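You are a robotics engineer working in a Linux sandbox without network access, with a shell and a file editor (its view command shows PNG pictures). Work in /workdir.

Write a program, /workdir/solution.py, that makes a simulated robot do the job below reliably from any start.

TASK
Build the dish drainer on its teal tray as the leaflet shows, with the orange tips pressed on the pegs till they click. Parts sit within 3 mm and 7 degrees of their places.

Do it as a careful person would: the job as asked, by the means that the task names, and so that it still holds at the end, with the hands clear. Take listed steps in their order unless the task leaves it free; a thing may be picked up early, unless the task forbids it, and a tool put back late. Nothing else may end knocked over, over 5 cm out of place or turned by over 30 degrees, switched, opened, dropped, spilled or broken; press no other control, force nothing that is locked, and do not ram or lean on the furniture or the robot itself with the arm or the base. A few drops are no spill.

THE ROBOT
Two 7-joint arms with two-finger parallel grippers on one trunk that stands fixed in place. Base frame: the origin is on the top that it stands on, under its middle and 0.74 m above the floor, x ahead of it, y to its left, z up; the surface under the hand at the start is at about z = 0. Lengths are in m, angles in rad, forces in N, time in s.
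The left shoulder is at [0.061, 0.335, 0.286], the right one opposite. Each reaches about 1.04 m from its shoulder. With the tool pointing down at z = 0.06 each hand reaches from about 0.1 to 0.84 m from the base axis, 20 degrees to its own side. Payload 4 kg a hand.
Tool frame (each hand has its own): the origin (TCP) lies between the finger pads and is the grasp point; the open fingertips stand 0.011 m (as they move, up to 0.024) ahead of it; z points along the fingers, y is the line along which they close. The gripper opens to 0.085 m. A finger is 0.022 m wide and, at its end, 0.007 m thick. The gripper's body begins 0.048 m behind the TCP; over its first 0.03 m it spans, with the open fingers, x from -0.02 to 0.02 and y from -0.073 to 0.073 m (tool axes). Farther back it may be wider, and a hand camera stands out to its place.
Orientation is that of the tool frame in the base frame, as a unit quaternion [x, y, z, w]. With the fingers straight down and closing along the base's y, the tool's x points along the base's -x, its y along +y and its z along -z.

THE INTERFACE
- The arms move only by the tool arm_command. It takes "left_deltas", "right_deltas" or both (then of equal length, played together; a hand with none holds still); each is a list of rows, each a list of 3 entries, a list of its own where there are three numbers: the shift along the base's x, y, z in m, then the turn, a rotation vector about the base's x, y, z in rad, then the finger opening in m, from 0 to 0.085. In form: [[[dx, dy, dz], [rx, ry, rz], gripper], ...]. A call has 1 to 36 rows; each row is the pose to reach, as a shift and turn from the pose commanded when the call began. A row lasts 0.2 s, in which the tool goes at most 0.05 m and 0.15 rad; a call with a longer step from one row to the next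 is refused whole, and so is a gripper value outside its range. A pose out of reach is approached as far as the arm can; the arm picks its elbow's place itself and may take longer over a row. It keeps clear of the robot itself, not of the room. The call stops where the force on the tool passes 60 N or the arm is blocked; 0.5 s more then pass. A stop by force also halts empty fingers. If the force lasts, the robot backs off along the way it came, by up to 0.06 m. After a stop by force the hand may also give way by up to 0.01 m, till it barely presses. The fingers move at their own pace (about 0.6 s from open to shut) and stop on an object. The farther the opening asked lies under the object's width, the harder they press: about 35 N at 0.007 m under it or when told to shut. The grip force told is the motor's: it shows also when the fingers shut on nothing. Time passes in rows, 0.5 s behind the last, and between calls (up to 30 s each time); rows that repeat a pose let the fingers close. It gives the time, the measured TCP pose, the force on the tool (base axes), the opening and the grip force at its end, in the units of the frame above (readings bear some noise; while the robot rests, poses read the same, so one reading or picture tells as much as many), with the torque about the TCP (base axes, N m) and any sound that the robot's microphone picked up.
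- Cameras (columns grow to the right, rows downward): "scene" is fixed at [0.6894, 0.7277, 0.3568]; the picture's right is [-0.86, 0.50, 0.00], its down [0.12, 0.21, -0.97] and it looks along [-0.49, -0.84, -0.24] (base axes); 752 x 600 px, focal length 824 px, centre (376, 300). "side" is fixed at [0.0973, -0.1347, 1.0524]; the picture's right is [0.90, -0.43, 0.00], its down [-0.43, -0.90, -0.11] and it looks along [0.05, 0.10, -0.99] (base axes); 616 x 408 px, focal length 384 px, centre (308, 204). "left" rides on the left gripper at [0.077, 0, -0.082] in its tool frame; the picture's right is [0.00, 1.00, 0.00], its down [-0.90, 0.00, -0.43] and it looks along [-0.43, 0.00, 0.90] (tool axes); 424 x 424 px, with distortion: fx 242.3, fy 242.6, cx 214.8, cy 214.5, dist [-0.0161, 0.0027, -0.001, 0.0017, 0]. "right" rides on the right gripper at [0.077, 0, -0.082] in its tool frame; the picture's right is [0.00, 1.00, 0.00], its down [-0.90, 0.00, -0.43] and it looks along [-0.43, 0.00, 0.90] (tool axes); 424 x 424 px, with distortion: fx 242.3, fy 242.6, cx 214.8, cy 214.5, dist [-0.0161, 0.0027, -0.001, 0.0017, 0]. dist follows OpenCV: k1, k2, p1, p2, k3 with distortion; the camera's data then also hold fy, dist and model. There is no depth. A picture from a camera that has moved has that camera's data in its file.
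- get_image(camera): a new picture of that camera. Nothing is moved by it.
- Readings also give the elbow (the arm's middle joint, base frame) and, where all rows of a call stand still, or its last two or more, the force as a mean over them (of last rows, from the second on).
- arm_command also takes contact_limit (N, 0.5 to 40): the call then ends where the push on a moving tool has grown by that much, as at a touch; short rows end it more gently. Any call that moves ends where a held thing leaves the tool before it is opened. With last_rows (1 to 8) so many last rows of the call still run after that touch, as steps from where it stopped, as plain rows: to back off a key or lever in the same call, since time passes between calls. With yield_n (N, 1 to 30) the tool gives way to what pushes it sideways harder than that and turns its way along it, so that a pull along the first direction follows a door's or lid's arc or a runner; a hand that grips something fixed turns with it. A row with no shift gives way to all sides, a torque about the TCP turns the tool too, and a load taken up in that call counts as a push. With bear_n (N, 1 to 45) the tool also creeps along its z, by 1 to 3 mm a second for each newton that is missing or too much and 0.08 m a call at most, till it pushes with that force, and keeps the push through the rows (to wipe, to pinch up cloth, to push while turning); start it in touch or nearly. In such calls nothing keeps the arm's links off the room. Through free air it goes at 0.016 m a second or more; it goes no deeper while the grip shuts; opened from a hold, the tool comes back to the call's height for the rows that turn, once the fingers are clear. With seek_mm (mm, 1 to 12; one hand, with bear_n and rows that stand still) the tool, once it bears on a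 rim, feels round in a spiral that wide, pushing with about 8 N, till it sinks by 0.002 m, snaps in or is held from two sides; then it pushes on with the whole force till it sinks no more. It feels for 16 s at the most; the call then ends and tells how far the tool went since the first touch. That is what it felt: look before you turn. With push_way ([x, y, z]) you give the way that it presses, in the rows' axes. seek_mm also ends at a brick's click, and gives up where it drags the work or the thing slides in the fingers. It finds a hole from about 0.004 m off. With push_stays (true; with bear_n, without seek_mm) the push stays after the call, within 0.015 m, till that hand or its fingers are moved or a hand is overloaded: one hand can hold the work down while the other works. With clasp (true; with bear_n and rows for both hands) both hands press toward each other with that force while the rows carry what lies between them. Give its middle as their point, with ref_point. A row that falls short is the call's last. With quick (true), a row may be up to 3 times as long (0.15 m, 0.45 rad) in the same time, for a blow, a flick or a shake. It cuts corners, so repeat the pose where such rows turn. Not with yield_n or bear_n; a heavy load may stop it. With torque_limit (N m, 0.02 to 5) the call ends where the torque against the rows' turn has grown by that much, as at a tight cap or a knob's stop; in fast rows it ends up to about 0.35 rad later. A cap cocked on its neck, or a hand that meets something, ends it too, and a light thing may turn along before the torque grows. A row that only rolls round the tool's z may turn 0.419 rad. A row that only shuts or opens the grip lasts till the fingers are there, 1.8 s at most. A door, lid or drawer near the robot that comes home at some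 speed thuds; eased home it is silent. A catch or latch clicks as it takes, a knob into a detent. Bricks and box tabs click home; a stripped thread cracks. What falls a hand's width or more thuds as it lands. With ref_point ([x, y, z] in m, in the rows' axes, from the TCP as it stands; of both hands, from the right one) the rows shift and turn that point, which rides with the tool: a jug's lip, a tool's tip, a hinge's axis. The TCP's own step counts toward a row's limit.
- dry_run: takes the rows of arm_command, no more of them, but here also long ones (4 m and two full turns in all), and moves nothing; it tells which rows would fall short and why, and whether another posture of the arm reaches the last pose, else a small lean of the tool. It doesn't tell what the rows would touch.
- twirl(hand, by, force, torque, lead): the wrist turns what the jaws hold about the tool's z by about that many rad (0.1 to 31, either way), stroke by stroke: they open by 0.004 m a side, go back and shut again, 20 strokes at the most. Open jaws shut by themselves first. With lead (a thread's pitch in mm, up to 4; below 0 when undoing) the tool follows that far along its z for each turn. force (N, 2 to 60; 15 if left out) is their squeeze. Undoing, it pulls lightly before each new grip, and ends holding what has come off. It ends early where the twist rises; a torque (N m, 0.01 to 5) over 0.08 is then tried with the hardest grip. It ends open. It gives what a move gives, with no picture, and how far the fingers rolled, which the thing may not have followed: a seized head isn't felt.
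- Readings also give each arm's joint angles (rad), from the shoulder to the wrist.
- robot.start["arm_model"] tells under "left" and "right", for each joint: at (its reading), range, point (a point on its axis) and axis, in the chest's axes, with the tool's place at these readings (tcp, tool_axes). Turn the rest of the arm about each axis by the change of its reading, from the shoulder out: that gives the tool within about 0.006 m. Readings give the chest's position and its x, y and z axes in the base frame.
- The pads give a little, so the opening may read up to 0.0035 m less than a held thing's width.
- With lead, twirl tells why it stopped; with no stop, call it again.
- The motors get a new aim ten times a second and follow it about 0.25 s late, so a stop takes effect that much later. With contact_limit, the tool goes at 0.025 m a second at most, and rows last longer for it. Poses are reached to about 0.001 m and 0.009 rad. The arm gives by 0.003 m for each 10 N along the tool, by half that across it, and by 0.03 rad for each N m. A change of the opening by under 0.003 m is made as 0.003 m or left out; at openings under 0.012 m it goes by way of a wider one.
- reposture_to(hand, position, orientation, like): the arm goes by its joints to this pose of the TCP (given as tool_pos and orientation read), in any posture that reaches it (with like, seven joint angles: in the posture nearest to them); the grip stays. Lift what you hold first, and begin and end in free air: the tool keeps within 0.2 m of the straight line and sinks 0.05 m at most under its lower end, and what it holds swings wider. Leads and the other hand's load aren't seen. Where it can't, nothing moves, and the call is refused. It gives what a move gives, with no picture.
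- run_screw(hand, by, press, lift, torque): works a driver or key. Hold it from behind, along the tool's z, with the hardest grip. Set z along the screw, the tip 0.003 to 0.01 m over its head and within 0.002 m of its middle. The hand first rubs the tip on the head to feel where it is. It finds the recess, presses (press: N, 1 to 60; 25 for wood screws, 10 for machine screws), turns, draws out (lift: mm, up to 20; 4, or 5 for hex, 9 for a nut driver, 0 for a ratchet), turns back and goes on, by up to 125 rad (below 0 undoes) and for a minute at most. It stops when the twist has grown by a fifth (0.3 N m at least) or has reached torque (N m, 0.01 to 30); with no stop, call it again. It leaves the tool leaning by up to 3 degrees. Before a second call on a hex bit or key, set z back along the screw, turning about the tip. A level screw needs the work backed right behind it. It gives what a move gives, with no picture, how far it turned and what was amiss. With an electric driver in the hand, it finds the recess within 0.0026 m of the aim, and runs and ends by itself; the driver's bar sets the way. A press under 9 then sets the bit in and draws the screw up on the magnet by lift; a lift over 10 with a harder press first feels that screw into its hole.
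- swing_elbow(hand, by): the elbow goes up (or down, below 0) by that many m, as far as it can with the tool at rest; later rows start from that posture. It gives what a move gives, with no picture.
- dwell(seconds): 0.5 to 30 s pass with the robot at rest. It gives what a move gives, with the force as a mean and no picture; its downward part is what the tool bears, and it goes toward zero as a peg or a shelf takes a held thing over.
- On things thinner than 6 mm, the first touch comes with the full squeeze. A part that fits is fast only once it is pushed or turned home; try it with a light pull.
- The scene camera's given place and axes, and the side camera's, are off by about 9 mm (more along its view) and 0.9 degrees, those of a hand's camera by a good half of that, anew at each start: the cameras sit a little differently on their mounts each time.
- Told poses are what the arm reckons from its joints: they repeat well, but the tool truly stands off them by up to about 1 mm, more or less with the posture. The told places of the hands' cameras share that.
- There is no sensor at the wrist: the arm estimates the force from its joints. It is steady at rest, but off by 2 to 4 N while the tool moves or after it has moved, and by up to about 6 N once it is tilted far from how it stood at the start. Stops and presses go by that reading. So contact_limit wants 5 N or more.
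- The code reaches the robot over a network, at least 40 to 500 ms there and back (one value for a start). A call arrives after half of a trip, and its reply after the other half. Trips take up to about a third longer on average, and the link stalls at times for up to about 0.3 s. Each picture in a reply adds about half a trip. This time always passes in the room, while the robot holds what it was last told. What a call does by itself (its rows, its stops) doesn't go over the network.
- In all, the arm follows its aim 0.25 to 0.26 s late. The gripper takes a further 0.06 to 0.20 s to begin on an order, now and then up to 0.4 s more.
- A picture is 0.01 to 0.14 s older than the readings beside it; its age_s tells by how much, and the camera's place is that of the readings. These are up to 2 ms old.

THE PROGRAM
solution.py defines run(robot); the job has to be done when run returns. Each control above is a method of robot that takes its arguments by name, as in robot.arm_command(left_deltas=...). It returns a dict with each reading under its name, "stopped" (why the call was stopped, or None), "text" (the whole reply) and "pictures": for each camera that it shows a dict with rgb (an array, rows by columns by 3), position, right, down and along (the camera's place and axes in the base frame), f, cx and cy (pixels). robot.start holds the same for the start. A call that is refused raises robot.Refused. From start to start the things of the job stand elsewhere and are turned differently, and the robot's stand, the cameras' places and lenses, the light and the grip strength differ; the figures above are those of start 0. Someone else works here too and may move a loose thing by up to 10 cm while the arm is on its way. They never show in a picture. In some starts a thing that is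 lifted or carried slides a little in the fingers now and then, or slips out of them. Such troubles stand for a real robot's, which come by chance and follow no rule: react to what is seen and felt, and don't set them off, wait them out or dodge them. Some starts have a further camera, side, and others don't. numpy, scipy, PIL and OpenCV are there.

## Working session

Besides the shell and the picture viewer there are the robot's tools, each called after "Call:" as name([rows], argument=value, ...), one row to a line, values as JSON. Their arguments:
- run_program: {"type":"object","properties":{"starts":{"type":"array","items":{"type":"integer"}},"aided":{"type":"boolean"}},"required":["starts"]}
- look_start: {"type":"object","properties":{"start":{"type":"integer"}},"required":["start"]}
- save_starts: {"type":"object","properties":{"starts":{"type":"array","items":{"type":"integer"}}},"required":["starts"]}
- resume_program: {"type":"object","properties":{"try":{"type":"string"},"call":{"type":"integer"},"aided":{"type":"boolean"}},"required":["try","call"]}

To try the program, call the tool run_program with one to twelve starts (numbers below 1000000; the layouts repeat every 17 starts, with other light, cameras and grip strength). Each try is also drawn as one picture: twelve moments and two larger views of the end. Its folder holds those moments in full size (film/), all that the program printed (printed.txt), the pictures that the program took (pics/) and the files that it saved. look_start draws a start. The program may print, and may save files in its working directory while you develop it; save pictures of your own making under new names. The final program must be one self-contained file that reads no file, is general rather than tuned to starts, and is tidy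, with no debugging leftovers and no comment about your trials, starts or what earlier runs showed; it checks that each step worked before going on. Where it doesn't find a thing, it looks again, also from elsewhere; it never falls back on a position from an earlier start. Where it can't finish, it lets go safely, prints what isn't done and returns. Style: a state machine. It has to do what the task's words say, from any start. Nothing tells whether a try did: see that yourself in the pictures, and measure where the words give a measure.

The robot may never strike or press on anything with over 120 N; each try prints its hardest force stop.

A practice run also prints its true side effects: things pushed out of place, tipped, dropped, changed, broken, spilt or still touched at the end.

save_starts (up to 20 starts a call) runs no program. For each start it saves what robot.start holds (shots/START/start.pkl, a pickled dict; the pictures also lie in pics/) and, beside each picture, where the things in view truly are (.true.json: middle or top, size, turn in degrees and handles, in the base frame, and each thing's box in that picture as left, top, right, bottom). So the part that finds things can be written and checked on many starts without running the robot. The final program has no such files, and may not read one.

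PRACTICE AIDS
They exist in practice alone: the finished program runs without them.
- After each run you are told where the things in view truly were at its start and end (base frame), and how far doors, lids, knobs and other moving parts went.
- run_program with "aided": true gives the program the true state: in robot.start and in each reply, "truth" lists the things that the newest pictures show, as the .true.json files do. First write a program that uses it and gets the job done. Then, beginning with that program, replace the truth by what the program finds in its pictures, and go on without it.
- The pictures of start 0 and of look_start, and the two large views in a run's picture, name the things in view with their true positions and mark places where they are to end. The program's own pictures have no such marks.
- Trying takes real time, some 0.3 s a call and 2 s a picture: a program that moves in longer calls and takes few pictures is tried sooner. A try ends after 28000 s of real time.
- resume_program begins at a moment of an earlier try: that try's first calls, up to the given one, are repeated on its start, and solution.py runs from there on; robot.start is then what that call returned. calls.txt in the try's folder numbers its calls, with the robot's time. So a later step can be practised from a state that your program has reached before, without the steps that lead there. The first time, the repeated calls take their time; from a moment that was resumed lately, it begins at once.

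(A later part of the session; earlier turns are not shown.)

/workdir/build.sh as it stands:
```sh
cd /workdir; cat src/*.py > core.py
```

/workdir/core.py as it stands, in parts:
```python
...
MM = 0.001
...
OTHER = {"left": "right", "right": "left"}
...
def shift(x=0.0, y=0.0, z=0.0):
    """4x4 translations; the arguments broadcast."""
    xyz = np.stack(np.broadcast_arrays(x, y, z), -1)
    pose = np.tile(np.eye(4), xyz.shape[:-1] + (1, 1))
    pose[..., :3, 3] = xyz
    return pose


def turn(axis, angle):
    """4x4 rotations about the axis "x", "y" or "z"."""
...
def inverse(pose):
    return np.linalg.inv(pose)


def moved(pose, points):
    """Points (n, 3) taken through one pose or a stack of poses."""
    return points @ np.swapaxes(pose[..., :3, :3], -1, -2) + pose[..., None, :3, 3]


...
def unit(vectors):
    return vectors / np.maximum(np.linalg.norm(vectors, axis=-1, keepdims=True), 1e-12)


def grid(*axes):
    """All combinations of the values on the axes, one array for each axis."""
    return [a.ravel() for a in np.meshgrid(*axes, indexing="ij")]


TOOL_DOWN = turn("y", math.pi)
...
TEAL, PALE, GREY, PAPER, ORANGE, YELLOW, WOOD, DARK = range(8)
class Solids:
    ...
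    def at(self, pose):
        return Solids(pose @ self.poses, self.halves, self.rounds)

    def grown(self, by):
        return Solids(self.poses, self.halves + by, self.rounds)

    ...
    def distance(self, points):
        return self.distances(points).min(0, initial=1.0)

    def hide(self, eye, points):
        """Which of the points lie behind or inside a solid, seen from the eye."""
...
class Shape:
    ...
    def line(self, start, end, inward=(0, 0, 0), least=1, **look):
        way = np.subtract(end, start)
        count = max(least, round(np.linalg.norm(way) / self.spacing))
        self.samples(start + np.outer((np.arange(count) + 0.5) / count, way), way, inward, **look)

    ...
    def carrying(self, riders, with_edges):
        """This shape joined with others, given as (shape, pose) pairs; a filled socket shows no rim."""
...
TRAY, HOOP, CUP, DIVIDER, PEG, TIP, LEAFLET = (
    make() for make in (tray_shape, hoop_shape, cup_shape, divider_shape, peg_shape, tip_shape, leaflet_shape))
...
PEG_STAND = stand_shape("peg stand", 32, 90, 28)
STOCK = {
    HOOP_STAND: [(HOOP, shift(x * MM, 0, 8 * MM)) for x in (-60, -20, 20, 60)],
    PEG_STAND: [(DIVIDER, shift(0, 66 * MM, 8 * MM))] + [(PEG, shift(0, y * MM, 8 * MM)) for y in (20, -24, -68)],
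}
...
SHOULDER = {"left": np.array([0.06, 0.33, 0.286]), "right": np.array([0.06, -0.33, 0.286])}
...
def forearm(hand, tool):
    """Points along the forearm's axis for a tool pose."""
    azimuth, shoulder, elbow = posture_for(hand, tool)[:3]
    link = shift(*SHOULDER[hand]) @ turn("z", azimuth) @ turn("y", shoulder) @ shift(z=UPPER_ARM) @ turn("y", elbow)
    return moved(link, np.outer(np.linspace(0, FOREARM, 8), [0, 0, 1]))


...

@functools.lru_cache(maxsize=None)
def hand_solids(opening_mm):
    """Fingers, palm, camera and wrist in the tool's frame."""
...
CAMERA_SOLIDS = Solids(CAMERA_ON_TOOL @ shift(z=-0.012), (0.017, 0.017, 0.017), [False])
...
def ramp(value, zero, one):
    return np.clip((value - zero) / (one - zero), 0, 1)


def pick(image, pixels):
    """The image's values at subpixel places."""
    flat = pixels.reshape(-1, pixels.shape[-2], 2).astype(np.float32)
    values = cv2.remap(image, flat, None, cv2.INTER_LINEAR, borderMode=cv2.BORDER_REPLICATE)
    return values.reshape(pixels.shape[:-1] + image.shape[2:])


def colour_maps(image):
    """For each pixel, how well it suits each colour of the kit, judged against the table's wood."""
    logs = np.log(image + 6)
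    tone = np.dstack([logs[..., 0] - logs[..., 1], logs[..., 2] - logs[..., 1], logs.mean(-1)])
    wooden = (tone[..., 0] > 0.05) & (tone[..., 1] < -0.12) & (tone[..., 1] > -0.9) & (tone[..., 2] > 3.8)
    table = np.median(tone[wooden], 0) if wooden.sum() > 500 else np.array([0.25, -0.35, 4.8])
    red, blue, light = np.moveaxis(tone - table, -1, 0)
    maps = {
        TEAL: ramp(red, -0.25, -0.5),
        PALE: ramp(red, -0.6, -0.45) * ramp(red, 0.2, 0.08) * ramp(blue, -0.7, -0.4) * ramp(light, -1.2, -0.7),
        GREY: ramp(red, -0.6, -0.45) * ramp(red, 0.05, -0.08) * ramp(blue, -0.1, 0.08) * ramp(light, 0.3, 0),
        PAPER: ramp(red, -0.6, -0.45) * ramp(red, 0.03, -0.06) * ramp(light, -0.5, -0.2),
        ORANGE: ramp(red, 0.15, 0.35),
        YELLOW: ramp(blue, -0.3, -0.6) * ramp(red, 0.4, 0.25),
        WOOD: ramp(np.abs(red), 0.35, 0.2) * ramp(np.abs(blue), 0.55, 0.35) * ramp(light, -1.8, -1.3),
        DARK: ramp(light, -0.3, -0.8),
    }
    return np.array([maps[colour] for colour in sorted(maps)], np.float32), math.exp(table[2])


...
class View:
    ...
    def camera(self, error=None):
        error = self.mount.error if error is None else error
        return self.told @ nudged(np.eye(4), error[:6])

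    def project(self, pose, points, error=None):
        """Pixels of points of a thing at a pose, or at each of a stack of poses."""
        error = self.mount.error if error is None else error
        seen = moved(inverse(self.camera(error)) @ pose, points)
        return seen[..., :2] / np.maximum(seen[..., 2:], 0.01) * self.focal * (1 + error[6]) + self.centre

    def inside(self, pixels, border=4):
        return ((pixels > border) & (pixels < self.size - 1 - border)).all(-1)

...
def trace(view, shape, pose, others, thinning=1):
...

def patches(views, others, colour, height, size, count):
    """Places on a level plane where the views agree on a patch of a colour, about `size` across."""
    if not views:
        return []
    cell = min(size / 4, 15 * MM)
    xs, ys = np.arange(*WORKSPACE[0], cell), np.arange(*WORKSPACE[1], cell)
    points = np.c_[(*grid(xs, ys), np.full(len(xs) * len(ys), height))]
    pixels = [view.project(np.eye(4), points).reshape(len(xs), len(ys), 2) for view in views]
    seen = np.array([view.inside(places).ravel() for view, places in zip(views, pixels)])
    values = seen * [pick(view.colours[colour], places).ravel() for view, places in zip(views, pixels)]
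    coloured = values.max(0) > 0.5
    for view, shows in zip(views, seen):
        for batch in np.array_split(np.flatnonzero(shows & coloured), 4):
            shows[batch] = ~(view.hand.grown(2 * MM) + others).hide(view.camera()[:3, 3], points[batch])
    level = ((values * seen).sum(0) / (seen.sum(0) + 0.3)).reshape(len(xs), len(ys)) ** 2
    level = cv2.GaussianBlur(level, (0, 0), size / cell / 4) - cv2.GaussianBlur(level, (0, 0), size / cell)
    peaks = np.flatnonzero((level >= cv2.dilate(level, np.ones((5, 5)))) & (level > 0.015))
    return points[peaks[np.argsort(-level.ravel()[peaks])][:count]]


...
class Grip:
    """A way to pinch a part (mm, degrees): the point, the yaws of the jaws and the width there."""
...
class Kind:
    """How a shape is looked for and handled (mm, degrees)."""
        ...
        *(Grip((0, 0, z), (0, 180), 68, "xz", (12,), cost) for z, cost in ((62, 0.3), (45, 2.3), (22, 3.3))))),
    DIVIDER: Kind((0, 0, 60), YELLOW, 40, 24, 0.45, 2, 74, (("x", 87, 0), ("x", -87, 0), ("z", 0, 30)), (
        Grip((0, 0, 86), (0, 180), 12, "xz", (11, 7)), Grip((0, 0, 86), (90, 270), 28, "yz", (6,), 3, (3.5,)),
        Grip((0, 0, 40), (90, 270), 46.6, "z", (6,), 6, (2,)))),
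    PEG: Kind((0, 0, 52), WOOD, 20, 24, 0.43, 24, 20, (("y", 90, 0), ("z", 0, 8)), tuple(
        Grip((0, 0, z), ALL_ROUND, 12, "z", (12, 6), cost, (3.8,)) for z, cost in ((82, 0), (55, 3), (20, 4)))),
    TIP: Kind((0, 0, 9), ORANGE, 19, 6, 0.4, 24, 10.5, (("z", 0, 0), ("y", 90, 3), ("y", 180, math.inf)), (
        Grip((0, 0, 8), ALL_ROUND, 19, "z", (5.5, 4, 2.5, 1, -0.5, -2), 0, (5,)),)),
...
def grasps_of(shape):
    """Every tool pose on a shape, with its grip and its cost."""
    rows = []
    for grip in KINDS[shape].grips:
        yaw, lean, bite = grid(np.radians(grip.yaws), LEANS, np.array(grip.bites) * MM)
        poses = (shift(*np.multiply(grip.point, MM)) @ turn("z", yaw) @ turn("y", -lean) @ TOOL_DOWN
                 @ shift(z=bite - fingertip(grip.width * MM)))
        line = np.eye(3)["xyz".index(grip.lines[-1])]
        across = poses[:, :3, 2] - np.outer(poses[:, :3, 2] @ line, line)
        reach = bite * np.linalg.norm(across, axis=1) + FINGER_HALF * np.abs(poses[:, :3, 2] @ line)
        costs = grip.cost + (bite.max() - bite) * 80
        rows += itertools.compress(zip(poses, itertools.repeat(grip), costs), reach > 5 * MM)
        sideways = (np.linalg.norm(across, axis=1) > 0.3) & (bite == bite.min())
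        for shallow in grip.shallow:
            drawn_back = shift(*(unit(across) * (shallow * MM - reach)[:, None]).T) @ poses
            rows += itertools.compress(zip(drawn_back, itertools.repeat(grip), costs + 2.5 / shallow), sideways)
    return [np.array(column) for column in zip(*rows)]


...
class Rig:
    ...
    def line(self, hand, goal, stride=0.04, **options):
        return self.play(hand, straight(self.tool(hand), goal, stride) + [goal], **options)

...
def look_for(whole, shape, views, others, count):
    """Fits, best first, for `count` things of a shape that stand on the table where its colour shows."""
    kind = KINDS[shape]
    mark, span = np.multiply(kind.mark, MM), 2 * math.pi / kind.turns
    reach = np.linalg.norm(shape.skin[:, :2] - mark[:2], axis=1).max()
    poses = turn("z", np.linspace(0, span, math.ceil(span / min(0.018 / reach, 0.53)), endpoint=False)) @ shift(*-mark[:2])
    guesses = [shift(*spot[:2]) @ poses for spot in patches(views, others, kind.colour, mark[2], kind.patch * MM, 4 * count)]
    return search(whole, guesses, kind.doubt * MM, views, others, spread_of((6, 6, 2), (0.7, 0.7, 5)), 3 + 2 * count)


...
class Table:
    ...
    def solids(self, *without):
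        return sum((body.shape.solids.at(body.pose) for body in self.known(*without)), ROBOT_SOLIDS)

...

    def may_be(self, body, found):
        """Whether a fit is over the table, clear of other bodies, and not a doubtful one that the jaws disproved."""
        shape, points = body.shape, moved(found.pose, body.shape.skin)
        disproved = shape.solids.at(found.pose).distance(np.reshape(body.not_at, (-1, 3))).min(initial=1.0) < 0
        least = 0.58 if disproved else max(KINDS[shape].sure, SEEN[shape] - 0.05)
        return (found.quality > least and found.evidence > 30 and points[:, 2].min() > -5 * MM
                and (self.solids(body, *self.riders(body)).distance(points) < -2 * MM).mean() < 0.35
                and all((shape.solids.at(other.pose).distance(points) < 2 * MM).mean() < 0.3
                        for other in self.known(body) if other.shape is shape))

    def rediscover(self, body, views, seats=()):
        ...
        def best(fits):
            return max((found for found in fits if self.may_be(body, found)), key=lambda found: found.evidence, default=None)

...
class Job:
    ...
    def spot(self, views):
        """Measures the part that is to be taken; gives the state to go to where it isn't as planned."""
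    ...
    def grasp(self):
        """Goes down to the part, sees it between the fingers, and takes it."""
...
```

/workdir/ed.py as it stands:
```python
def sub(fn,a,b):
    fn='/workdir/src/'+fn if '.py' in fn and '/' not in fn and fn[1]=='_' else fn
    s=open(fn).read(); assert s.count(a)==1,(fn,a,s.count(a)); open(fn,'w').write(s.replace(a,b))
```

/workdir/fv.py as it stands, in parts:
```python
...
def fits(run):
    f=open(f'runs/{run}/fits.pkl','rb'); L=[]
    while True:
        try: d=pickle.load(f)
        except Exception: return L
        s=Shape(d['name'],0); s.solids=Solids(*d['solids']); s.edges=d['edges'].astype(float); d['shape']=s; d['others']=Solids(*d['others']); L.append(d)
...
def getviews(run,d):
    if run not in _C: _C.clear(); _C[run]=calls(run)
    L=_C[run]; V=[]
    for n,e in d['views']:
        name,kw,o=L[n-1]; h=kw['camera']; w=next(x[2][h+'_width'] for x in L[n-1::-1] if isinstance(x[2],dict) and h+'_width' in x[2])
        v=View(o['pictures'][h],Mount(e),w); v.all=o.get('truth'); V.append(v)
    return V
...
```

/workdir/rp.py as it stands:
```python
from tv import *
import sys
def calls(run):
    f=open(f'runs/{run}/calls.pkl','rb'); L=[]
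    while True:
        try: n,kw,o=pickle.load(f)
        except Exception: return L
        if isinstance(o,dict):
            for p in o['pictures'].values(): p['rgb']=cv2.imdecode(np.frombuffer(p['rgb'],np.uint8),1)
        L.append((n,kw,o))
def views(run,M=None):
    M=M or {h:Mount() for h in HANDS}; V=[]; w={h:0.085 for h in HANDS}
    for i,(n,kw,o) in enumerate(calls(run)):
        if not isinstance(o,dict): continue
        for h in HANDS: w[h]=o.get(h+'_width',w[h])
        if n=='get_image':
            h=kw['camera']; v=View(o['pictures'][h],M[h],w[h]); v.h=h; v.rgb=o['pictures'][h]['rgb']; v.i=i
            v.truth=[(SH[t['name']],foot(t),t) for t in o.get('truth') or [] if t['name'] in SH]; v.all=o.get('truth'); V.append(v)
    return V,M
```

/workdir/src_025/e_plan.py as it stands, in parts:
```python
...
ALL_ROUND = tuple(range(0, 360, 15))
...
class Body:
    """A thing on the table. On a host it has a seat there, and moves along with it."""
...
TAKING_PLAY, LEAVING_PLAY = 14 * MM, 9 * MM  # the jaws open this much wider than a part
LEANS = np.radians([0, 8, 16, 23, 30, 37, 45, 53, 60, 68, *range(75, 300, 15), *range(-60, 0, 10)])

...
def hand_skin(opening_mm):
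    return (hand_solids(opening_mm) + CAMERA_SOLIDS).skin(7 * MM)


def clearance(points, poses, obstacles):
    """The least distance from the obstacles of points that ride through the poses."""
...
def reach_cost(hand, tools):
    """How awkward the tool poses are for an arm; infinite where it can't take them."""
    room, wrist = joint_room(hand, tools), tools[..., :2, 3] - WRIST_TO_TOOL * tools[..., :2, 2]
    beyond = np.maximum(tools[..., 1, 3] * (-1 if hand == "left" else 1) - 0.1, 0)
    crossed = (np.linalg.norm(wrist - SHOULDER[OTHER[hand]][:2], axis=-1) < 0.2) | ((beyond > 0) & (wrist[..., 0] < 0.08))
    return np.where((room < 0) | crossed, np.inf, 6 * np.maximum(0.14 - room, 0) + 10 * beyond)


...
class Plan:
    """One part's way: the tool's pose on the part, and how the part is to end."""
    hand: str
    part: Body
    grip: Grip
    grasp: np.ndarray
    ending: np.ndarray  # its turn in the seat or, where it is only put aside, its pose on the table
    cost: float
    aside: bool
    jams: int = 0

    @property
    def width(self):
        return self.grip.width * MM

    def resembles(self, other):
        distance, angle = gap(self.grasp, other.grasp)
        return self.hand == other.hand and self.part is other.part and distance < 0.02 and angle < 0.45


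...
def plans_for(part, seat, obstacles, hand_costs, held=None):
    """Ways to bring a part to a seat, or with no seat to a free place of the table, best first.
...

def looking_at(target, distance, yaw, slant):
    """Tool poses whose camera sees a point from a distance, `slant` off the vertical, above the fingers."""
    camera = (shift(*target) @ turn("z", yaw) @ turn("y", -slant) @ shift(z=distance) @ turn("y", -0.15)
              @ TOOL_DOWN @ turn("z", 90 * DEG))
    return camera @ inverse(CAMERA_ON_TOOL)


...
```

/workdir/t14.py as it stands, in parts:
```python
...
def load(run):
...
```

View /workdir/v/m1.png

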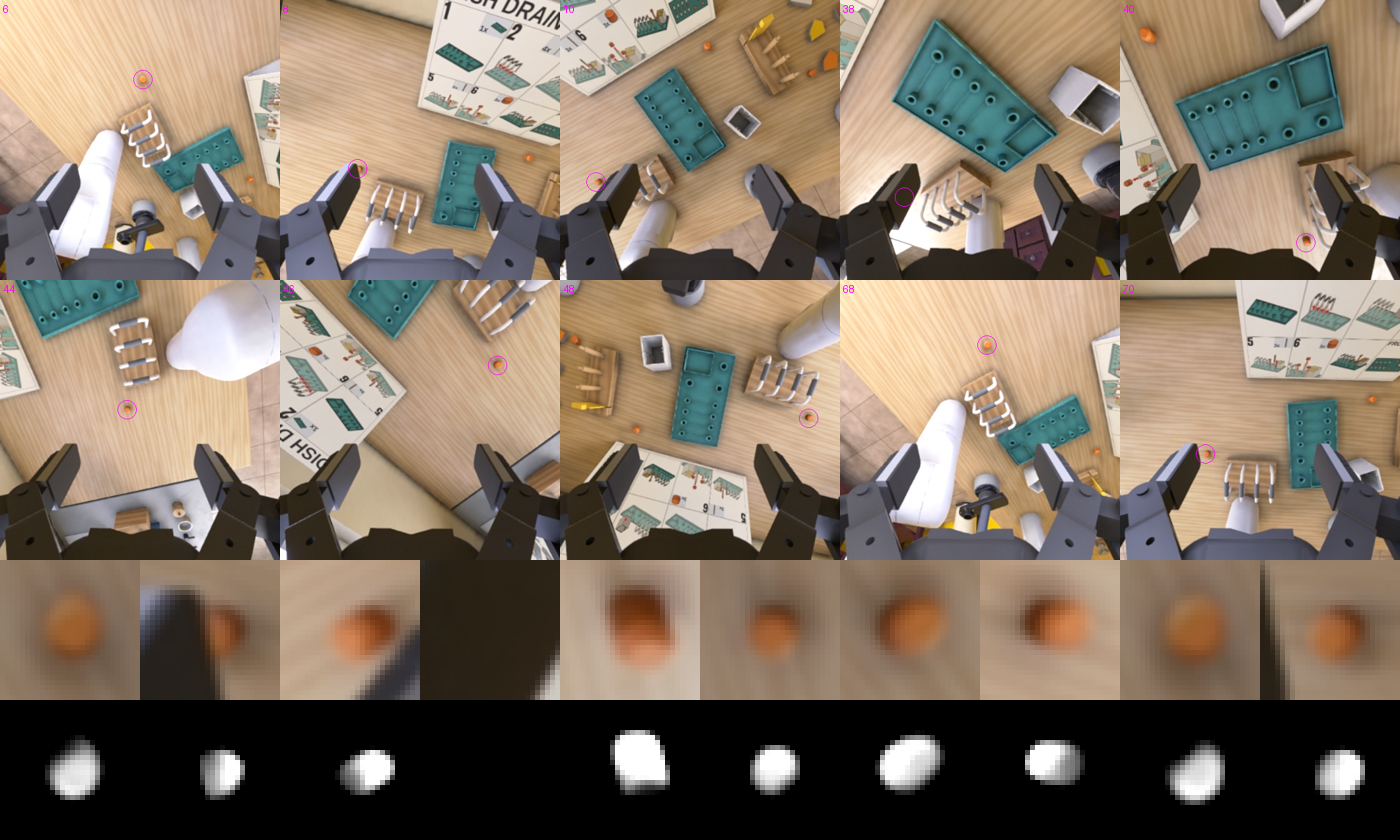

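```bash
cd /workdir; ls runs | cut -c1-3 | uniq -c | tail -12 | tr '\n' ' '; cat > t29.py <<'EOF'
# colour statistics of tips, dividers and the table
from fv import *
import glob, core
def tone(v):
    soft=v.soft; 
    return v._tone
_cm=core.colour_maps
def cm(image):
    logs=np.log(image+6); t=np.dstack([logs[...,0]-logs[...,1],logs[...,2]-logs[...,1],logs.mean(-1)])
    w=(t[...,0]>0.05)&(t[...,1]<-0.12)&(t[...,1]>-0.9)&(t[...,2]>3.8)
    tb=np.median(t[w],0) if w.sum()>500 else np.array([0.25,-0.35,4.8])
    cm.last=(t-tb).astype(np.float32); cm.tb=tb; return _cm(image)
core.colour_maps=cm
out=[]
for run in sorted(glob.glob('runs/02[2346]_*')):
    run=run[5:]
    try: F=fits(run)
    except Exception: continue
    for d in F:
        if d['name'] not in ('tip','divider') or d['q']<0.25: continue
        e=dict(d); e['views']=d['views'][:1]; v=getviews(run,e)[0]; T=cm.last
        t=trace(v,d['shape'],d['result'],d['others'])
        if len(t.points)<8: continue
        px=v.project(d['result'],t.points)
        out.append((run,d['n'],d['name'],d['q'],cm.tb,pick(T,(px-1.5*t.normals)[None])[0],pick(T,(px+2.5*t.normals)[None])[0],t.leniency,d['result']))
pickle.dump(out,open('cols.pkl','wb'))
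EOF
time python t29.py; python - <<'EOF'
import pickle, numpy as np
from PIL import Image, ImageDraw
O=pickle.load(open('/workdir/cols.pkl','rb'))
im=np.zeros((500,1500,3))
for k,(name,col) in enumerate((('tip',5),('divider',5),(None,6))):
    X=np.concatenate([o[col] for o in O if (name is None or o[2]==name) and o[7]<0.5])
    H=np.histogram2d(X[:,1],X[:,0],bins=100,range=((-1.8,0.7),(-0.5,1.0)))[0]
    H=np.log1p(H); H=H/H.max()*255
    im[:,k*500:k*500+500]=np.kron(H,np.ones((5,5)))[...,None]
im=Image.fromarray(np.uint8(im)); d=ImageDraw.Draw(im)
for k in range(3):
    for r in (-0.25,0,0.15,0.35,0.5): x=k*500+(r+0.5)/1.5*500; d.line([x,0,x,500],fill=(255,0,0)); d.text((x+2,2),str(r),fill=(255,255,0))
    for b in (-1,-0.6,-0.3,0): y=(b+1.8)/2.5*500; d.line([k*500,y,k*500+500,y],fill=(0,160,255)); d.text((k*500+2,y),str(b),fill=(255,255,0))
im.save('/workdir/v/m1.png')
for o in O:
    if o[2]=='divider' and abs(o[8][2,2])<0.5 and o[0][:3]=='026' and o[0][-2:] in ('45','48','46'): print(o[0],o[1],round(o[3],2),o[4].round(2),np.percentile(o[5],[20,50,80],axis=0).T.round(2)[:2].tolist())
EOF
```

```text
      2 015       2 016       4 017       1 018       1 019       1 020       1 021       6 023       6 024      12 025       6 026       1 rp 026_start45 185 0.55 [ 0.23 -0.33  4.8 ] [[0.03, 0.05, 0.07], [-0.7, -0.59, -0.49]]
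026_start45 188 0.29 [ 0.24 -0.31  4.68] [[-0.01, 0.09, 0.11], [-1.01, -0.81, -0.06]]
026_start46 221 0.41 [ 0.25 -0.39  4.48] [[-0.0, 0.01, 0.02], [-0.61, -0.45, -0.31]]
026_start46 224 0.28 [ 0.26 -0.4   4.58] [[-0.05, -0.02, 0.14], [-0.6, -0.2, -0.04]]
026_start46 241 0.64 [ 0.22 -0.31  4.76] [[0.02, 0.04, 0.04], [-0.77, -0.67, -0.55]]
026_start46 244 0.56 [ 0.25 -0.36  4.57] [[-0.0, 0.02, 0.05], [-0.74, -0.66, -0.59]]
026_start46 253 0.63 [ 0.21 -0.3   4.77] [[0.03, 0.04, 0.04], [-0.77, -0.68, -0.58]]
026_start46 256 0.59 [ 0.23 -0.32  4.7 ] [[0.02, 0.04, 0.06], [-0.77, -0.72, -0.63]]
026_start46 265 0.63 [ 0.21 -0.3   4.82] [[0.02, 0.03, 0.05], [-0.78, -0.69, -0.58]]
026_start46 268 0.53 [ 0.23 -0.32  4.72] [[0.02, 0.04, 0.06], [-0.77, -0.71, -0.62]]
026_start46 277 0.64 [ 0.21 -0.3   4.83] [[0.02, 0.03, 0.04], [-0.76, -0.67, -0.58]]
026_start46 280 0.6 [ 0.23 -0.32  4.63] [[0.01, 0.03, 0.06], [-0.78, -0.71, -0.62]]
026_start48 242 0.26 [ 0.15 -0.23  4.97] [[-0.05, -0.04, -0.01], [-0.43, -0.35, -0.24]]
026_start48 278 0.29 [ 0.14 -0.24  4.81] [[-0.02, -0.01, 0.0], [-0.46, -0.37, -0.29]]
026_start48 281 0.26 [ 0.12 -0.23  4.65] [[-0.06, -0.0, 0.03], [-0.49, -0.31, -0.02]]
real	0m27.437s
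user	0m27.668s
sys	0m0.818s
```

View /workdir/v/m1.png

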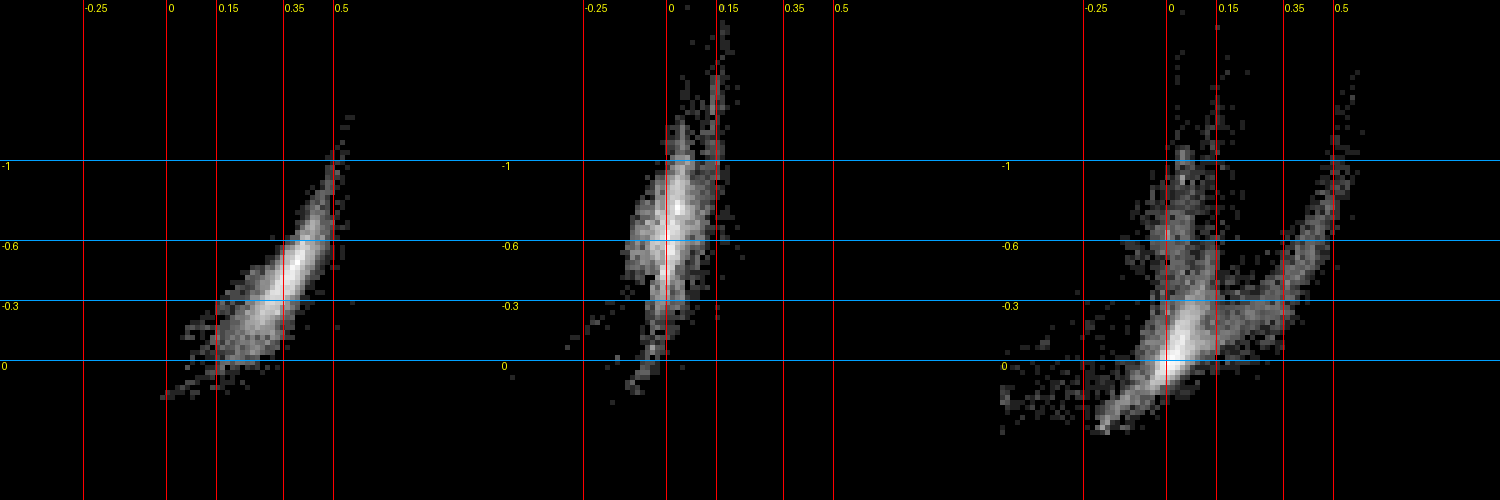

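```bash
cd /workdir; cat > t30.py <<'EOF'
# discover of tips / peg stand on the first take_stock of recorded runs
import sys, glob, io, pickle, re
from fv import *
import core
def first_stock(run):
    F=fits(run); d=next(d for d in F if d['name']=='leaflet'); return d
for run in sorted(glob.glob('runs/02[346]_*')):
    run=run[5:]; d=first_stock(run); V=getviews(run,d)
    tr={}
    for v in V:
        for t in v.all or []:
            if t['name'] in ('peg tip','peg block'): tr[tuple(np.round(t['centre'],2))]=t
    s=run+' '
    for shape,name,count in ((TIP,'peg tip',3),(PEG_STAND,'peg block',1)):
        whole=shape.carrying(STOCK.get(shape,()),True)
        t0=time.time(); R=look_for(whole,shape,V,d['others'],count); T=[np.array(t['centre'][:2]) for t in tr.values() if t['name']==name]
        true=[max([f.quality for f in R if np.linalg.norm(f.pose[:2,3]-c)<0.008],default=0) for c in T]
        false=max([f.quality for f in R if all(np.linalg.norm(f.pose[:2,3]-c)>0.02 for c in T)],default=0)
        s+=f' | {np.round(sorted(true),2)} false {false:.2f}'
    print(s,flush=True)
EOF
cp core.py core_old.py; (python t30.py > o30a.txt 2>&1 &) ; sleep 4; python - <<'EOF'
from ed import sub
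sub('d_vision.py','ORANGE: ramp(red, 0.15, 0.35),','ORANGE: ramp(red, 0.12, 0.27),')
sub('d_vision.py','YELLOW: ramp(blue, -0.3, -0.6) * ramp(red, 0.4, 0.25),','YELLOW: ramp(blue + 2.5 * red, -0.12, -0.35) * ramp(blue, -0.1, -0.25),')
EOF
sh build.sh; python t30.py > o30b.txt 2>&1; paste -d'\n' o30a.txt o30b.txt
```

```text
023_start31  | [0.51 0.55 0.64] false 0.32 | [0.49] false 0.23
023_start31  | [0.52 0.57 0.67] false 0.33 | [0.51] false 0.23
023_start32  | [0.46 0.51 0.57] false 0.28 | [0.45] false 0.26
023_start32  | [0.5  0.52 0.64] false 0.30 | [0.45] false 0.27
023_start33  | [0.55 0.58 0.64] false 0.41 | [0.43] false 0.26
023_start33  | [0.59 0.61 0.72] false 0.46 | [0.43] false 0.36
023_start34  | [0.6  0.61 0.62] false 0.31 | [0.56] false 0.34
023_start34  | [0.61 0.64 0.64] false 0.35 | [0.57] false 0.34
023_start35  | [0.62 0.66 0.67] false 0.30 | [] false 0.56
023_start35  | [0.69 0.71 0.72] false 0.27 | [] false 0.57
023_start36  | [0.46 0.58 0.61] false 0.34 | [0.44] false 0.22
023_start36  | [0.48 0.68 0.68] false 0.40 | [0.45] false 0.21
024_start37  | [0.59 0.62 0.65] false 0.37 | [0.51] false 0.23
024_start37  | [0.62 0.66 0.7 ] false 0.43 | [0.51] false 0.27
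024_start38  | [0.37 0.41 0.48] false 0.25 | [0.45] false 0.27
024_start38  | [0.37 0.5  0.51] false 0.29 | [0.46] false 0.19
024_start39  | [0.41 0.61 0.62] false 0.28 | [0.54] false 0.26
024_start39  | [0.53 0.65 0.67] false 0.26 | [0.56] false 0.25
024_start40  | [0.54 0.55 0.62] false 0.41 | [0.47] false 0.24
024_start40  | [0.57 0.58 0.64] false 0.41 | [0.47] false 0.25
024_start41  | [0.56 0.61 0.62] false 0.36 | [0.53] false 0.25
024_start41  | [0.59 0.65 0.69] false 0.41 | [0.55] false 0.23
024_start42  | [0.56 0.6  0.68] false 0.44 | [0.44] false 0.24
024_start42  | [0.56 0.64 0.73] false 0.42 | [0.45] false 0.24
026_start43  | [0.53 0.63 0.64] false 0.30 | [0.54] false 0.30
026_start43  | [0.6  0.67 0.67] false 0.32 | [0.55] false 0.30
026_start44  | [0.56 0.58 0.6 ] false 0.28 | [0.54] false 0.25
026_start44  | [0.61 0.64 0.66] false 0.29 | [0.55] false 0.25
026_start45  | [0.44 0.5  0.55] false 0.27 | [0.49] false 0.21
026_start45  | [0.45 0.53 0.56] false 0.27 | [0.49] false 0.20
026_start46  | [0.59 0.64 0.67] false 0.27 | [] false 0.45
026_start46  | [0.6  0.67 0.74] false 0.29 | [] false 0.46
026_start47  | [0.26 0.53 0.55] false 0.50 | [0.51] false 0.38
026_start47  | [0.31 0.56 0.57] false 0.50 | [0.54] false 0.18
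026_start48  | [0.42 0.43 0.43] false 0.22 | [0.37] false 0.19
026_start48  | [0.44 0.45 0.46] false 0.24 | [0.38] false 0.26
```

```bash
cd /workdir; cat > t31.py <<'EOF'
import sys, glob, io, pickle, re
from fv import *
import core
def blob(shape,pose,views,others):
    middle=moved(pose,shape.middle[None]); angle=np.linspace(0,2*math.pi,16,endpoint=False); sc=[]
    for view in views:
        cam=view.camera()
        rings=middle+np.array([6,20])[:,None,None]*MM*(np.c_[np.cos(angle),np.sin(angle)]@cam[:3,:2].T)
        px=view.project(np.eye(4),rings.reshape(-1,3))
        if view.inside(px).all() and not (view.hand.grown(3*MM)+others).hide(cam[:3,3],rings[0]).any():
            a,b=pick(view.colours[ORANGE],px.reshape(2,-1,2)).mean(1); sc.append(a-2*b)
    return np.median(sc) if sc else 0, len(sc)
for run in sorted(glob.glob('runs/02[346]_*')):
    run=run[5:]; d=next(d for d in fits(run) if d['name']=='leaflet'); V=getviews(run,d)
    T={tuple(np.round(t['centre'],2)):np.array(t['centre'][:2]) for v in V for t in v.all or [] if t['name']=='peg tip'}.values()
    R=look_for(TIP,TIP,V,d['others'],4); tr=[]; fa=[]
    for f in R:
        e=min(np.linalg.norm(f.pose[:2,3]-c) for c in T); b,n=blob(TIP,f.pose,V,d['others'])
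        (tr if e<0.008 else fa).append((round(b,2),f'q{f.quality:.2f}b{b:.2f}'+('' if e<0.008 else str((f.pose[:2,3]*1000).round().astype(int)))))
    print(run[4:],' '.join(s for _,s in sorted(tr)[:3]),' FALSE ',' '.join(s for _,s in sorted(fa)[::-1][:2]), '| maxq', max((s for _,s in fa),default=''),flush=True)
EOF
python t31.py
```

```text
start31 q0.52b1.00 q0.57b1.00 q0.67b1.00  FALSE  q0.26b0.43[ 207 -607] q0.29b0.36[ 248 -687] | maxq q0.33b0.06[ 232 -634]
start32 q0.50b0.99 q0.52b1.00 q0.64b1.00  FALSE  q0.30b0.60[ 679 -661] q0.25b0.21[ 285 -432] | maxq q0.34b0.00[ 571 -692]
start33 q0.59b1.00 q0.61b1.00 q0.72b1.00  FALSE  q0.46b0.89[ 570 -499] q0.41b0.87[ 637 -537] | maxq q0.46b0.89[ 570 -499]
start34 q0.61b1.00 q0.64b1.00 q0.64b1.00  FALSE  q0.24b0.94[ 617 -714] q0.36b0.46[ 568 -610] | maxq q0.36b0.46[ 568 -610]
start35 q0.69b1.00 q0.71b1.00 q0.72b1.00  FALSE  q0.19b0.62[ 534 -651] q0.27b0.47[ 225 -487] | maxq q0.27b0.47[ 225 -487]
start36 q0.68b0.99 q0.48b1.00 q0.68b1.00  FALSE  q0.40b0.70[ 511 -499] q0.38b0.63[ 567 -538] | maxq q0.40b0.70[ 511 -499]
start37 q0.62b1.00 q0.66b1.00 q0.70b1.00  FALSE  q0.39b0.91[ 569 -607] q0.43b0.73[ 633 -661] | maxq q0.43b0.73[ 633 -661]
start38 q0.51b0.94 q0.37b0.99 q0.50b1.00  FALSE  q0.29b0.62[ 224 -438] q0.20b0.40[ 356 -600] | maxq q0.29b0.62[ 224 -438]
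start39 q0.53b0.98 q0.65b1.00 q0.67b1.00  FALSE  q0.15b0.40[ 545 -601] q0.26b0.33[ 206 -465] | maxq q0.26b0.33[ 206 -465]
start40 q0.57b1.00 q0.58b1.00 q0.64b1.00  FALSE  q0.40b0.90[ 565 -499] q0.41b0.80[ 630 -538] | maxq q0.43b0.00[ 631 -724]
start41 q0.59b1.00 q0.65b1.00 q0.69b1.00  FALSE  q0.41b0.77[ 459 -607] q0.32b0.52[ 505 -664] | maxq q0.41b0.77[ 459 -607]
start42 q0.56b1.00 q0.64b1.00 q0.73b1.00  FALSE  q0.22b0.38[ 156 -401] q0.21b0.31[ 184 -431] | maxq q0.42b0.00[ 592 -704]
start43 q0.60b1.00 q0.67b1.00 q0.67b1.00  FALSE  q0.28b0.52[ 206 -428] q0.32b0.37[ 233 -534] | maxq q0.32b0.37[ 233 -534]
start44 q0.61b1.00 q0.64b1.00 q0.66b1.00  FALSE  q0.29b0.45[ 201 -427] q0.29b0.43[ 233 -428] | maxq q0.31b0.38[ 511 -554]
start45 q0.45b1.00 q0.53b1.00 q0.56b1.00  FALSE  q0.31b0.46[ 568 -554] q0.17b0.38[ 256 -502] | maxq q0.31b0.46[ 568 -554]
start46 q0.60b1.00 q0.67b1.00 q0.74b1.00  FALSE  q0.28b0.44[ 566 -662] q0.21b0.37[ 255 -607] | maxq q0.29b0.29[ 280 -630]
start47 q0.31b0.81 q0.56b1.00 q0.57b1.00  FALSE  q0.37b0.73[ 569 -473] q0.40b0.66[ 573 -658] | maxq q0.50b0.58[ 522 -670]
start48 q0.46b0.99 q0.44b1.00 q0.45b1.00  FALSE  q0.28b0.41[ 513 -662] q0.17b0.38[ 204 -607] | maxq q0.28b0.41[ 513 -662]
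```

```bash
cd /workdir; python - <<'EOF'
from ed import sub
sub('d_vision.py','''def patches(views, others, colour, height, size, count):
    """Places on a level plane where the views agree on a patch of a colour, about `size` across."""
''','''def patches(views, others, colour, height, size):
    """Places on a level plane, best first, where the views agree on a patch of a colour, about `size` across."""
''')
sub('d_vision.py','''    return points[peaks[np.argsort(-level.ravel()[peaks])][:count]]
''','''    return points[peaks[np.argsort(-level.ravel()[peaks])]]


def is_orange_dot(point, views, others):
    """Whether the views show orange at a point but none round it: a tip, and not a larger thing."""
    angle, marks = np.linspace(0, 2 * math.pi, 16, endpoint=False), []
    circle = np.c_[np.cos(angle), np.sin(angle)]
    for view in views:
        camera = view.camera()
        rings = point + np.array([4.5 * circle, 21 * circle]) * MM @ camera[:3, :2].T
        pixels = view.project(np.eye(4), rings)
        if view.inside(pixels).all() and not (view.hand.grown(3 * MM) + others).hide(camera[:3, 3], rings[0]).any():
            marks.append(pick(view.colours[ORANGE], pixels).mean(1) @ [1, -2])
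    return np.median(marks or [0]) > 0.72
''')
sub('h_table.py','''    guesses = [shift(*spot[:2]) @ poses for spot in patches(views, others, kind.colour, mark[2], kind.patch * MM, 4 * count)]
''','''    spots = (spot for spot in patches(views, others, kind.colour, mark[2], kind.patch * MM)
             if shape is not TIP or is_orange_dot(spot, views, others))
    guesses = [shift(*spot[:2]) @ poses for spot in itertools.islice(spots, 4 * count)]
''')
EOF
sh build.sh; cat > t31.py <<'EOF'
import sys, glob, io, pickle, re
from fv import *
import core
for run in sorted(glob.glob('runs/02[346]_*')):
    run=run[5:]; D=[d for d in fits(run) if d['name']=='leaflet']; d=D[0]; V=getviews(run,d); O=d['others']+LEAFLET.solids.at(d['result'])
    T={tuple(np.round(t['centre'],2)):np.array(t['centre'][:2]) for v in V for t in v.all or [] if t['name']=='peg tip'}.values()
    s=run[4:]
    for VV in (V,V[:6]):
        R=look_for(TIP,TIP,VV,O,3); tr=[]; fa=[]
        for f in R:
            e=min(np.linalg.norm(f.pose[:2,3]-c) for c in T)
            (tr if e<0.012 else fa).append(f'{f.quality:.2f}'+('' if e<0.012 else str((f.pose[:2,3]*1000).round().astype(int))))
        s+=' || '+' '.join(tr)+' F '+' '.join(fa)
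    print(s,flush=True)
EOF
python t31.py
```

```text
start31 || 0.67 0.57 0.52 F  || 0.65 0.56 0.55 F 
start32 || 0.64 0.52 0.50 F  || 0.61 0.57 0.55 F 
start33 || 0.72 0.61 0.59 F  || 0.51 0.51 0.49 F 
start34 || 0.64 0.64 0.61 F  || 0.68 0.64 0.64 F 
start35 || 0.72 0.71 0.69 F  || 0.65 0.61 0.59 F 
start36 || 0.68 0.68 0.48 F  || 0.54 0.53 0.52 F 
start37 || 0.70 0.66 0.62 F  || 0.64 0.60 0.58 F 
start38 || 0.51 0.50 0.37 F  || 0.56 0.53 0.49 F 
start39 || 0.67 0.65 0.53 F  || 0.64 0.57 0.56 F 
start40 || 0.64 0.58 0.57 F  || 0.58 0.58 0.58 F 
start41 || 0.69 0.65 0.59 F  || 0.63 0.61 0.57 F 
start42 || 0.73 0.64 0.56 F  || 0.59 0.57 0.43 F 
start43 || 0.67 0.67 0.60 F  || 0.63 0.61 0.59 F 
start44 || 0.66 0.64 0.61 F  || 0.66 0.60 0.59 F 
start45 || 0.56 0.53 0.45 F  || 0.60 0.57 0.55 F 
start46 || 0.74 0.67 0.60 F  || 0.66 0.62 0.55 F 
start47 || 0.57 0.56 0.31 F  || 0.57 0.57 0.46 F 
start48 || 0.46 0.45 0.44 F  || 0.48 0.47 0.47 F 
```

```bash
cd /workdir; python - <<'EOF'
from ed import sub
sub('e_plan.py','TIP: Kind((0, 0, 9), ORANGE, 19, 6, 0.4, 24','TIP: Kind((0, 0, 9), ORANGE, 19, 6, 0.25, 24')
sub('h_table.py','''    def may_be(self, body, found):''','''    def may_be(self, body, found, views):''')
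sub('h_table.py','''        return (found.quality > least and''','''        if shape is TIP and not is_orange_dot(points.mean(0), views, self.solids(body)):
            least = max(least, 0.42)
        return (found.quality > least and''')
sub('h_table.py','self.may_be(body, found))','self.may_be(body, found, views))')
sub('e_plan.py','''    DIVIDER: Kind((0, 0, 60), YELLOW, 40, 24, 0.45, 2, 74, (("x", 87, 0), ("x", -87, 0), ("z", 0, 30)), (
        Grip((0, 0, 86), (0, 180), 12, "xz", (11, 7)), Grip((0, 0, 86), (90, 270), 28, "yz", (6,), 3, (3.5,)),
        Grip((0, 0, 40), (90, 270), 46.6, "z", (6,), 6, (2,)))),''','''    DIVIDER: Kind((0, 0, 60), YELLOW, 40, 24, 0.38, 2, 74, (("x", 87, 0), ("x", -87, 0), ("z", 0, 30)), (
        Grip((0, 0, 86), (0, 180), 12, "xz", (11, 7)), Grip((0, 0, 86), (90, 270), 28, "yz", (11, 6), 3, (3.5,)),
        Grip((0, 0, 86), (70, 110, 250, 290), 28, "yz", (6,), 6, (3.5,)),
        *(Grip((0, 0, z), (90, 270), 46.6, "z", (6,), 4, (3.5, 2)) for z in (20, 42)),
        *(Grip((x, 0, z), (0, 180), 3.4, "xz", (7,), 5) for x in (-14, 14) for z in (20, 42)))),''')
sub('e_plan.py','''            rows += itertools.compress(zip(drawn_back, itertools.repeat(grip), costs + 2.5 / shallow), sideways)
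    return [np.array(column) for column in zip(*rows)]
''','''            rows += itertools.compress(zip(drawn_back, itertools.repeat(grip), costs + 2.5 / shallow), sideways)
    return [np.array(column) for column in zip(*(row for row in rows if fits_in_hand(shape, *row[:2])))]
''')
sub('e_plan.py','''@functools.lru_cache(maxsize=None)
def grasps_of(shape):''','''def fits_in_hand(shape, grasp, grip):
    """Whether a part stays clear of the palm and of the fingers before they shut."""
    return hand_solids(min(round(grip.width) + 8, 85)).distance(moved(inverse(grasp), shape.skin)).min() > 0


@functools.lru_cache(maxsize=None)
def grasps_of(shape):''')
EOF
sh build.sh; python - <<'EOF'
import time, core, numpy as np, collections
from core import *
f=core.fits_in_hand
for s in (HOOP,CUP,DIVIDER,PEG,TIP):
    rej=collections.defaultdict(list); tot=collections.Counter()
    def g(shape,grasp,grip):
        ok=f(shape,grasp,grip); k=(grip.point,grip.width); tot[k]+=1
        if not ok: rej[k].append(round(math.degrees(math.atan2(-grasp[2,0],-grasp[2,2]))))
        return ok
    core.fits_in_hand=g; t=time.time(); G=grasps_of(s); print(s.name,len(G[0]),round(time.time()-t,2))
    for k in rej: print('   ',k,len(rej[k]),'/',tot[k],sorted(set(rej[k])))
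EOF
```

```text
hoop 5656 3.43
    ((0, 0, 84.5), 13) 36 / 182 [-165, -150, -135, 135, 150, 165]
    ((0, -40, 58), 8) 572 / 1896 [-150, -135, -120, -105, -90, -75, -60, -50, -40, -30, -20, -10, 0, 8, 16, 23, 30, 37, 45, 53, 60, 68, 75, 90, 105, 120, 135, 150]
    ((0, -40, 25), 8) 465 / 1896 [-120, -105, -90, -75, -60, -50, -40, -30, -20, -10, 0, 8, 16, 23, 30, 37, 45, 53, 60, 68, 75, 90, 105, 120]
    ((0, 40, 58), 8) 572 / 1896 [-150, -135, -120, -105, -90, -75, -60, -50, -40, -30, -20, -10, 0, 8, 16, 23, 30, 37, 45, 53, 60, 68, 75, 90, 105, 120, 135, 150]
    ((0, 40, 25), 8) 465 / 1896 [-120, -105, -90, -75, -60, -50, -40, -30, -20, -10, 0, 8, 16, 23, 30, 37, 45, 53, 60, 68, 75, 90, 105, 120]
cup 206 0.15
    ((0, 0, 62), 54) 18 / 62 [-180, -165, -150, -135, -120, 120, 135, 150, 165]
    ((0, 0, 45), 54) 40 / 62 [-180, -165, -150, -135, -120, -60, -50, -40, -30, 23, 30, 37, 45, 53, 60, 68, 120, 135, 150, 165]
    ((0, 0, 22), 54) 30 / 62 [-60, -50, -40, -30, -20, -10, 0, 8, 16, 23, 30, 37, 45, 53, 60]
    ((0, 0, 62), 68) 14 / 62 [-180, -165, -150, -135, 135, 150, 165]
    ((0, 0, 45), 68) 34 / 62 [-180, -165, -150, -135, -120, -50, -40, -30, 23, 30, 37, 45, 53, 120, 135, 150, 165]
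    ((0, 0, 22), 68) 30 / 62 [-60, -50, -40, -30, -20, -10, 0, 8, 16, 23, 30, 37, 45, 53, 60]
divider 820 0.17
    ((0, 0, 86), 12) 20 / 124 [-180, -165, -150, 150, 165]
    ((0, 0, 86), 28) 226 / 392 [-180, -165, -150, -135, -120, -105, -90, -75, -60, -50, -40, -30, -20, -10, 0, 8, 16, 23, 30, 37, 45, 53, 60, 68, 75, 90, 105, 120, 135, 150, 165]
    ((0, 0, 20), 46.6) 10 / 158 [-20, -10, 0, 8, 16]
    ((-14, 0, 42), 3.4) 2 / 62 [16]
    ((14, 0, 42), 3.4) 2 / 62 [16]
peg 5904 0.97
    ((0, 0, 82), 12) 72 / 2064 [-180, -165, 165]
    ((0, 0, 20), 12) 216 / 2064 [-20, -10, 0, 8, 16, 23]
tip 4368 0.35
```

```bash
cd /workdir; python - <<'EOF'
from ed import sub
sub('e_plan.py','''Grip((0, 0, 86), (90, 270), 28, "yz", (11, 6), 3, (3.5,)),
        Grip((0, 0, 86), (70, 110, 250, 290), 28, "yz", (6,), 6, (3.5,)),''','''Grip((0, 0, 89), (90, 270), 28, "yz", (9, 6), 3, (3.5,)),
        Grip((0, 0, 89), (70, 110, 250, 290), 28, "yz", (6,), 6, (3.5,)),''')
sub('e_plan.py','''    """Whether a part stays clear of the palm and of the fingers before they shut."""
    return hand_solids(min(round(grip.width) + 8, 85)).distance(moved(inverse(grasp), shape.skin)).min() > 0
''','''    """Whether a part stays clear of the palm, and of the fingers till they are nearly shut."""
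    return hand_solids(round(grip.width) + 5).distance(moved(inverse(grasp), shape.skin)).min() > 0.5 * MM
''')
sub('e_plan.py','''    ending: np.ndarray  # its turn in the seat or, where it is only put aside, its pose on the table
    cost: float
    aside: bool
    jams: int = 0
''','''    ending: np.ndarray  # its turn in the seat or, where it is only put aside, its pose on the table
    cost: float
    aside: bool
    jams: int = 0
    meeting: np.ndarray = None  # where it is held out to the other hand instead of being put aside
    onward: "Plan" = None  # how that hand takes it
''')
sub('e_plan.py','''def looking_at(target,''','''def handed_on(plan, seat, obstacles):
    """The plan with a meeting at which the other hand takes the part as its seat needs; or None."""
    giver, taker, shape = plan.hand, OTHER[plan.hand], plan.part.shape
    yaw, lean = grid(np.radians(ALL_ROUND[::2]), np.radians([-65, -50, -35, 35, 50, 65]))
    tools = shift(*MEETING_PLACE) @ turn("z", yaw) @ turn("y", lean) @ TOOL_DOWN
    meetings, hand = tools @ inverse(plan.grasp), (hand_solids(round(plan.grip.width) + 10) + CAMERA_SOLIDS).grown(4 * MM)
    apart = unit(SHOULDER[taker] - SHOULDER[giver])
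    costs = reach_cost(giver, tools) + 2 * np.maximum(0.7 - tools[:, :3, 2] @ apart, 0) + 4 * np.maximum(0.85 - meetings[:, 2, 2], 0)
    best = None
    for i in (i for i in np.argsort(costs)[:6] if costs[i] < 3):
        for onward in itertools.islice(plans_for(Body(shape, meetings[i]), seat, obstacles + hand.at(tools[i]), {taker: 1}), 5):
            way_in = meetings[i] @ onward.grasp @ shift(z=-np.linspace(0, STAND_OFF, 5))
            arms_apart = np.linalg.norm(forearm(giver, tools[i])[:, None] - forearm(taker, way_in[0]), axis=-1).min() > 0.2
            clear = clearance(hand_skin(round((onward.width + TAKING_PLAY) / MM)), way_in, hand.at(tools[i])) > 2 * MM
            cost = plan.cost + costs[i] + onward.cost
            if arms_apart and clear and np.isfinite(reach_cost(taker, way_in)).all() and (not best or cost < best.cost):
                best = dataclasses.replace(plan, cost=cost, meeting=meetings[i], onward=dataclasses.replace(onward, part=plan.part))
    return best


def way_across(seat, obstacles, asides):
    """Of plans that could put a part aside, the one in which it is best handed to the other hand; or None."""
    tried, plans = [], []
    for plan in asides:
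        if not any(plan.resembles(other) for other in tried):
            tried.append(plan)
            plans += filter(None, [handed_on(plan, seat, obstacles)])
            if len(plans) > 2 or len(tried) > 15:
                break
    return min(plans, key=lambda plan: plan.cost, default=None)


def looking_at(target,''')
sub('e_plan.py','''LEANS = np''','''MEETING_PLACE, STAND_OFF = (0.33, 0, 0.3), 0.07
LEANS = np''')
EOF
sh build.sh; cat t16.py | head -40
```

```text
# plans for fallen parts
from tv import *
import sys,json,core
from t3 import layout
from multiprocessing import Pool
def world(s,name):
    B=layout(s); tray=[b for b in B if b.shape is TRAY][0]; S=leaflet_slots(); S[0].part=tray; T=Table(); T.bodies=[b for b in B]
    for sl in S[1:]:
        free=[b for b in T.having(sl.shape) if b not in [x.part for x in S]]
        if sl.name==name: return T,sl,free[0]
        sl.part=free[0]; sl.part.pose=sl.base.part.pose@sl.seat
def one(a):
    s,name=a; T,sl,p=world(s,name); rng=np.random.default_rng(s); O=T.solids(p); seat=sl.base.part.pose@sl.seat; skin=p.shape.solids.skin(0.01)
    R=[r for r,c in rests(p.shape) if r[2,2]<0.5]; home=p.pose[:3,3]
    for k in range(500):
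        xy=(home+(seat[:3,3]-home)*rng.uniform())[:2]+rng.normal(size=2)*0.06
        p.pose=shift(*xy)@turn('z',rng.uniform(0,7))@R[rng.integers(len(R))]
        if clearance(skin,[p.pose],O)>0.004: break
    H={h:0 for h in HANDS}; t=time.process_time(); d=next(plans_for(p,seat,O,H),None); t1=time.process_time()-t
    if d: return f"D{math.degrees(math.atan2(-d.grasp[2,0],-d.grasp[2,2])):.0f}/{d.cost:.0f}",t1
    a=next(plans_for(p,None,O,H),None)
    if not a: return 'none',t1
    p.pose=a.ending; d=next(plans_for(p,seat,O,H),None)
    return f"A{a.ending[2,2]:.0f}{'D' if d else 'x'}",t1
if __name__=='__main__':
    for name in sys.argv[1:]:
        with Pool(2) as P: R=P.map(one,[(s,name) for s in range(17)],1)
        print(name,' '.join(r[0] for r in R),'t',np.percentile([r[1] for r in R],[50,100]))
```

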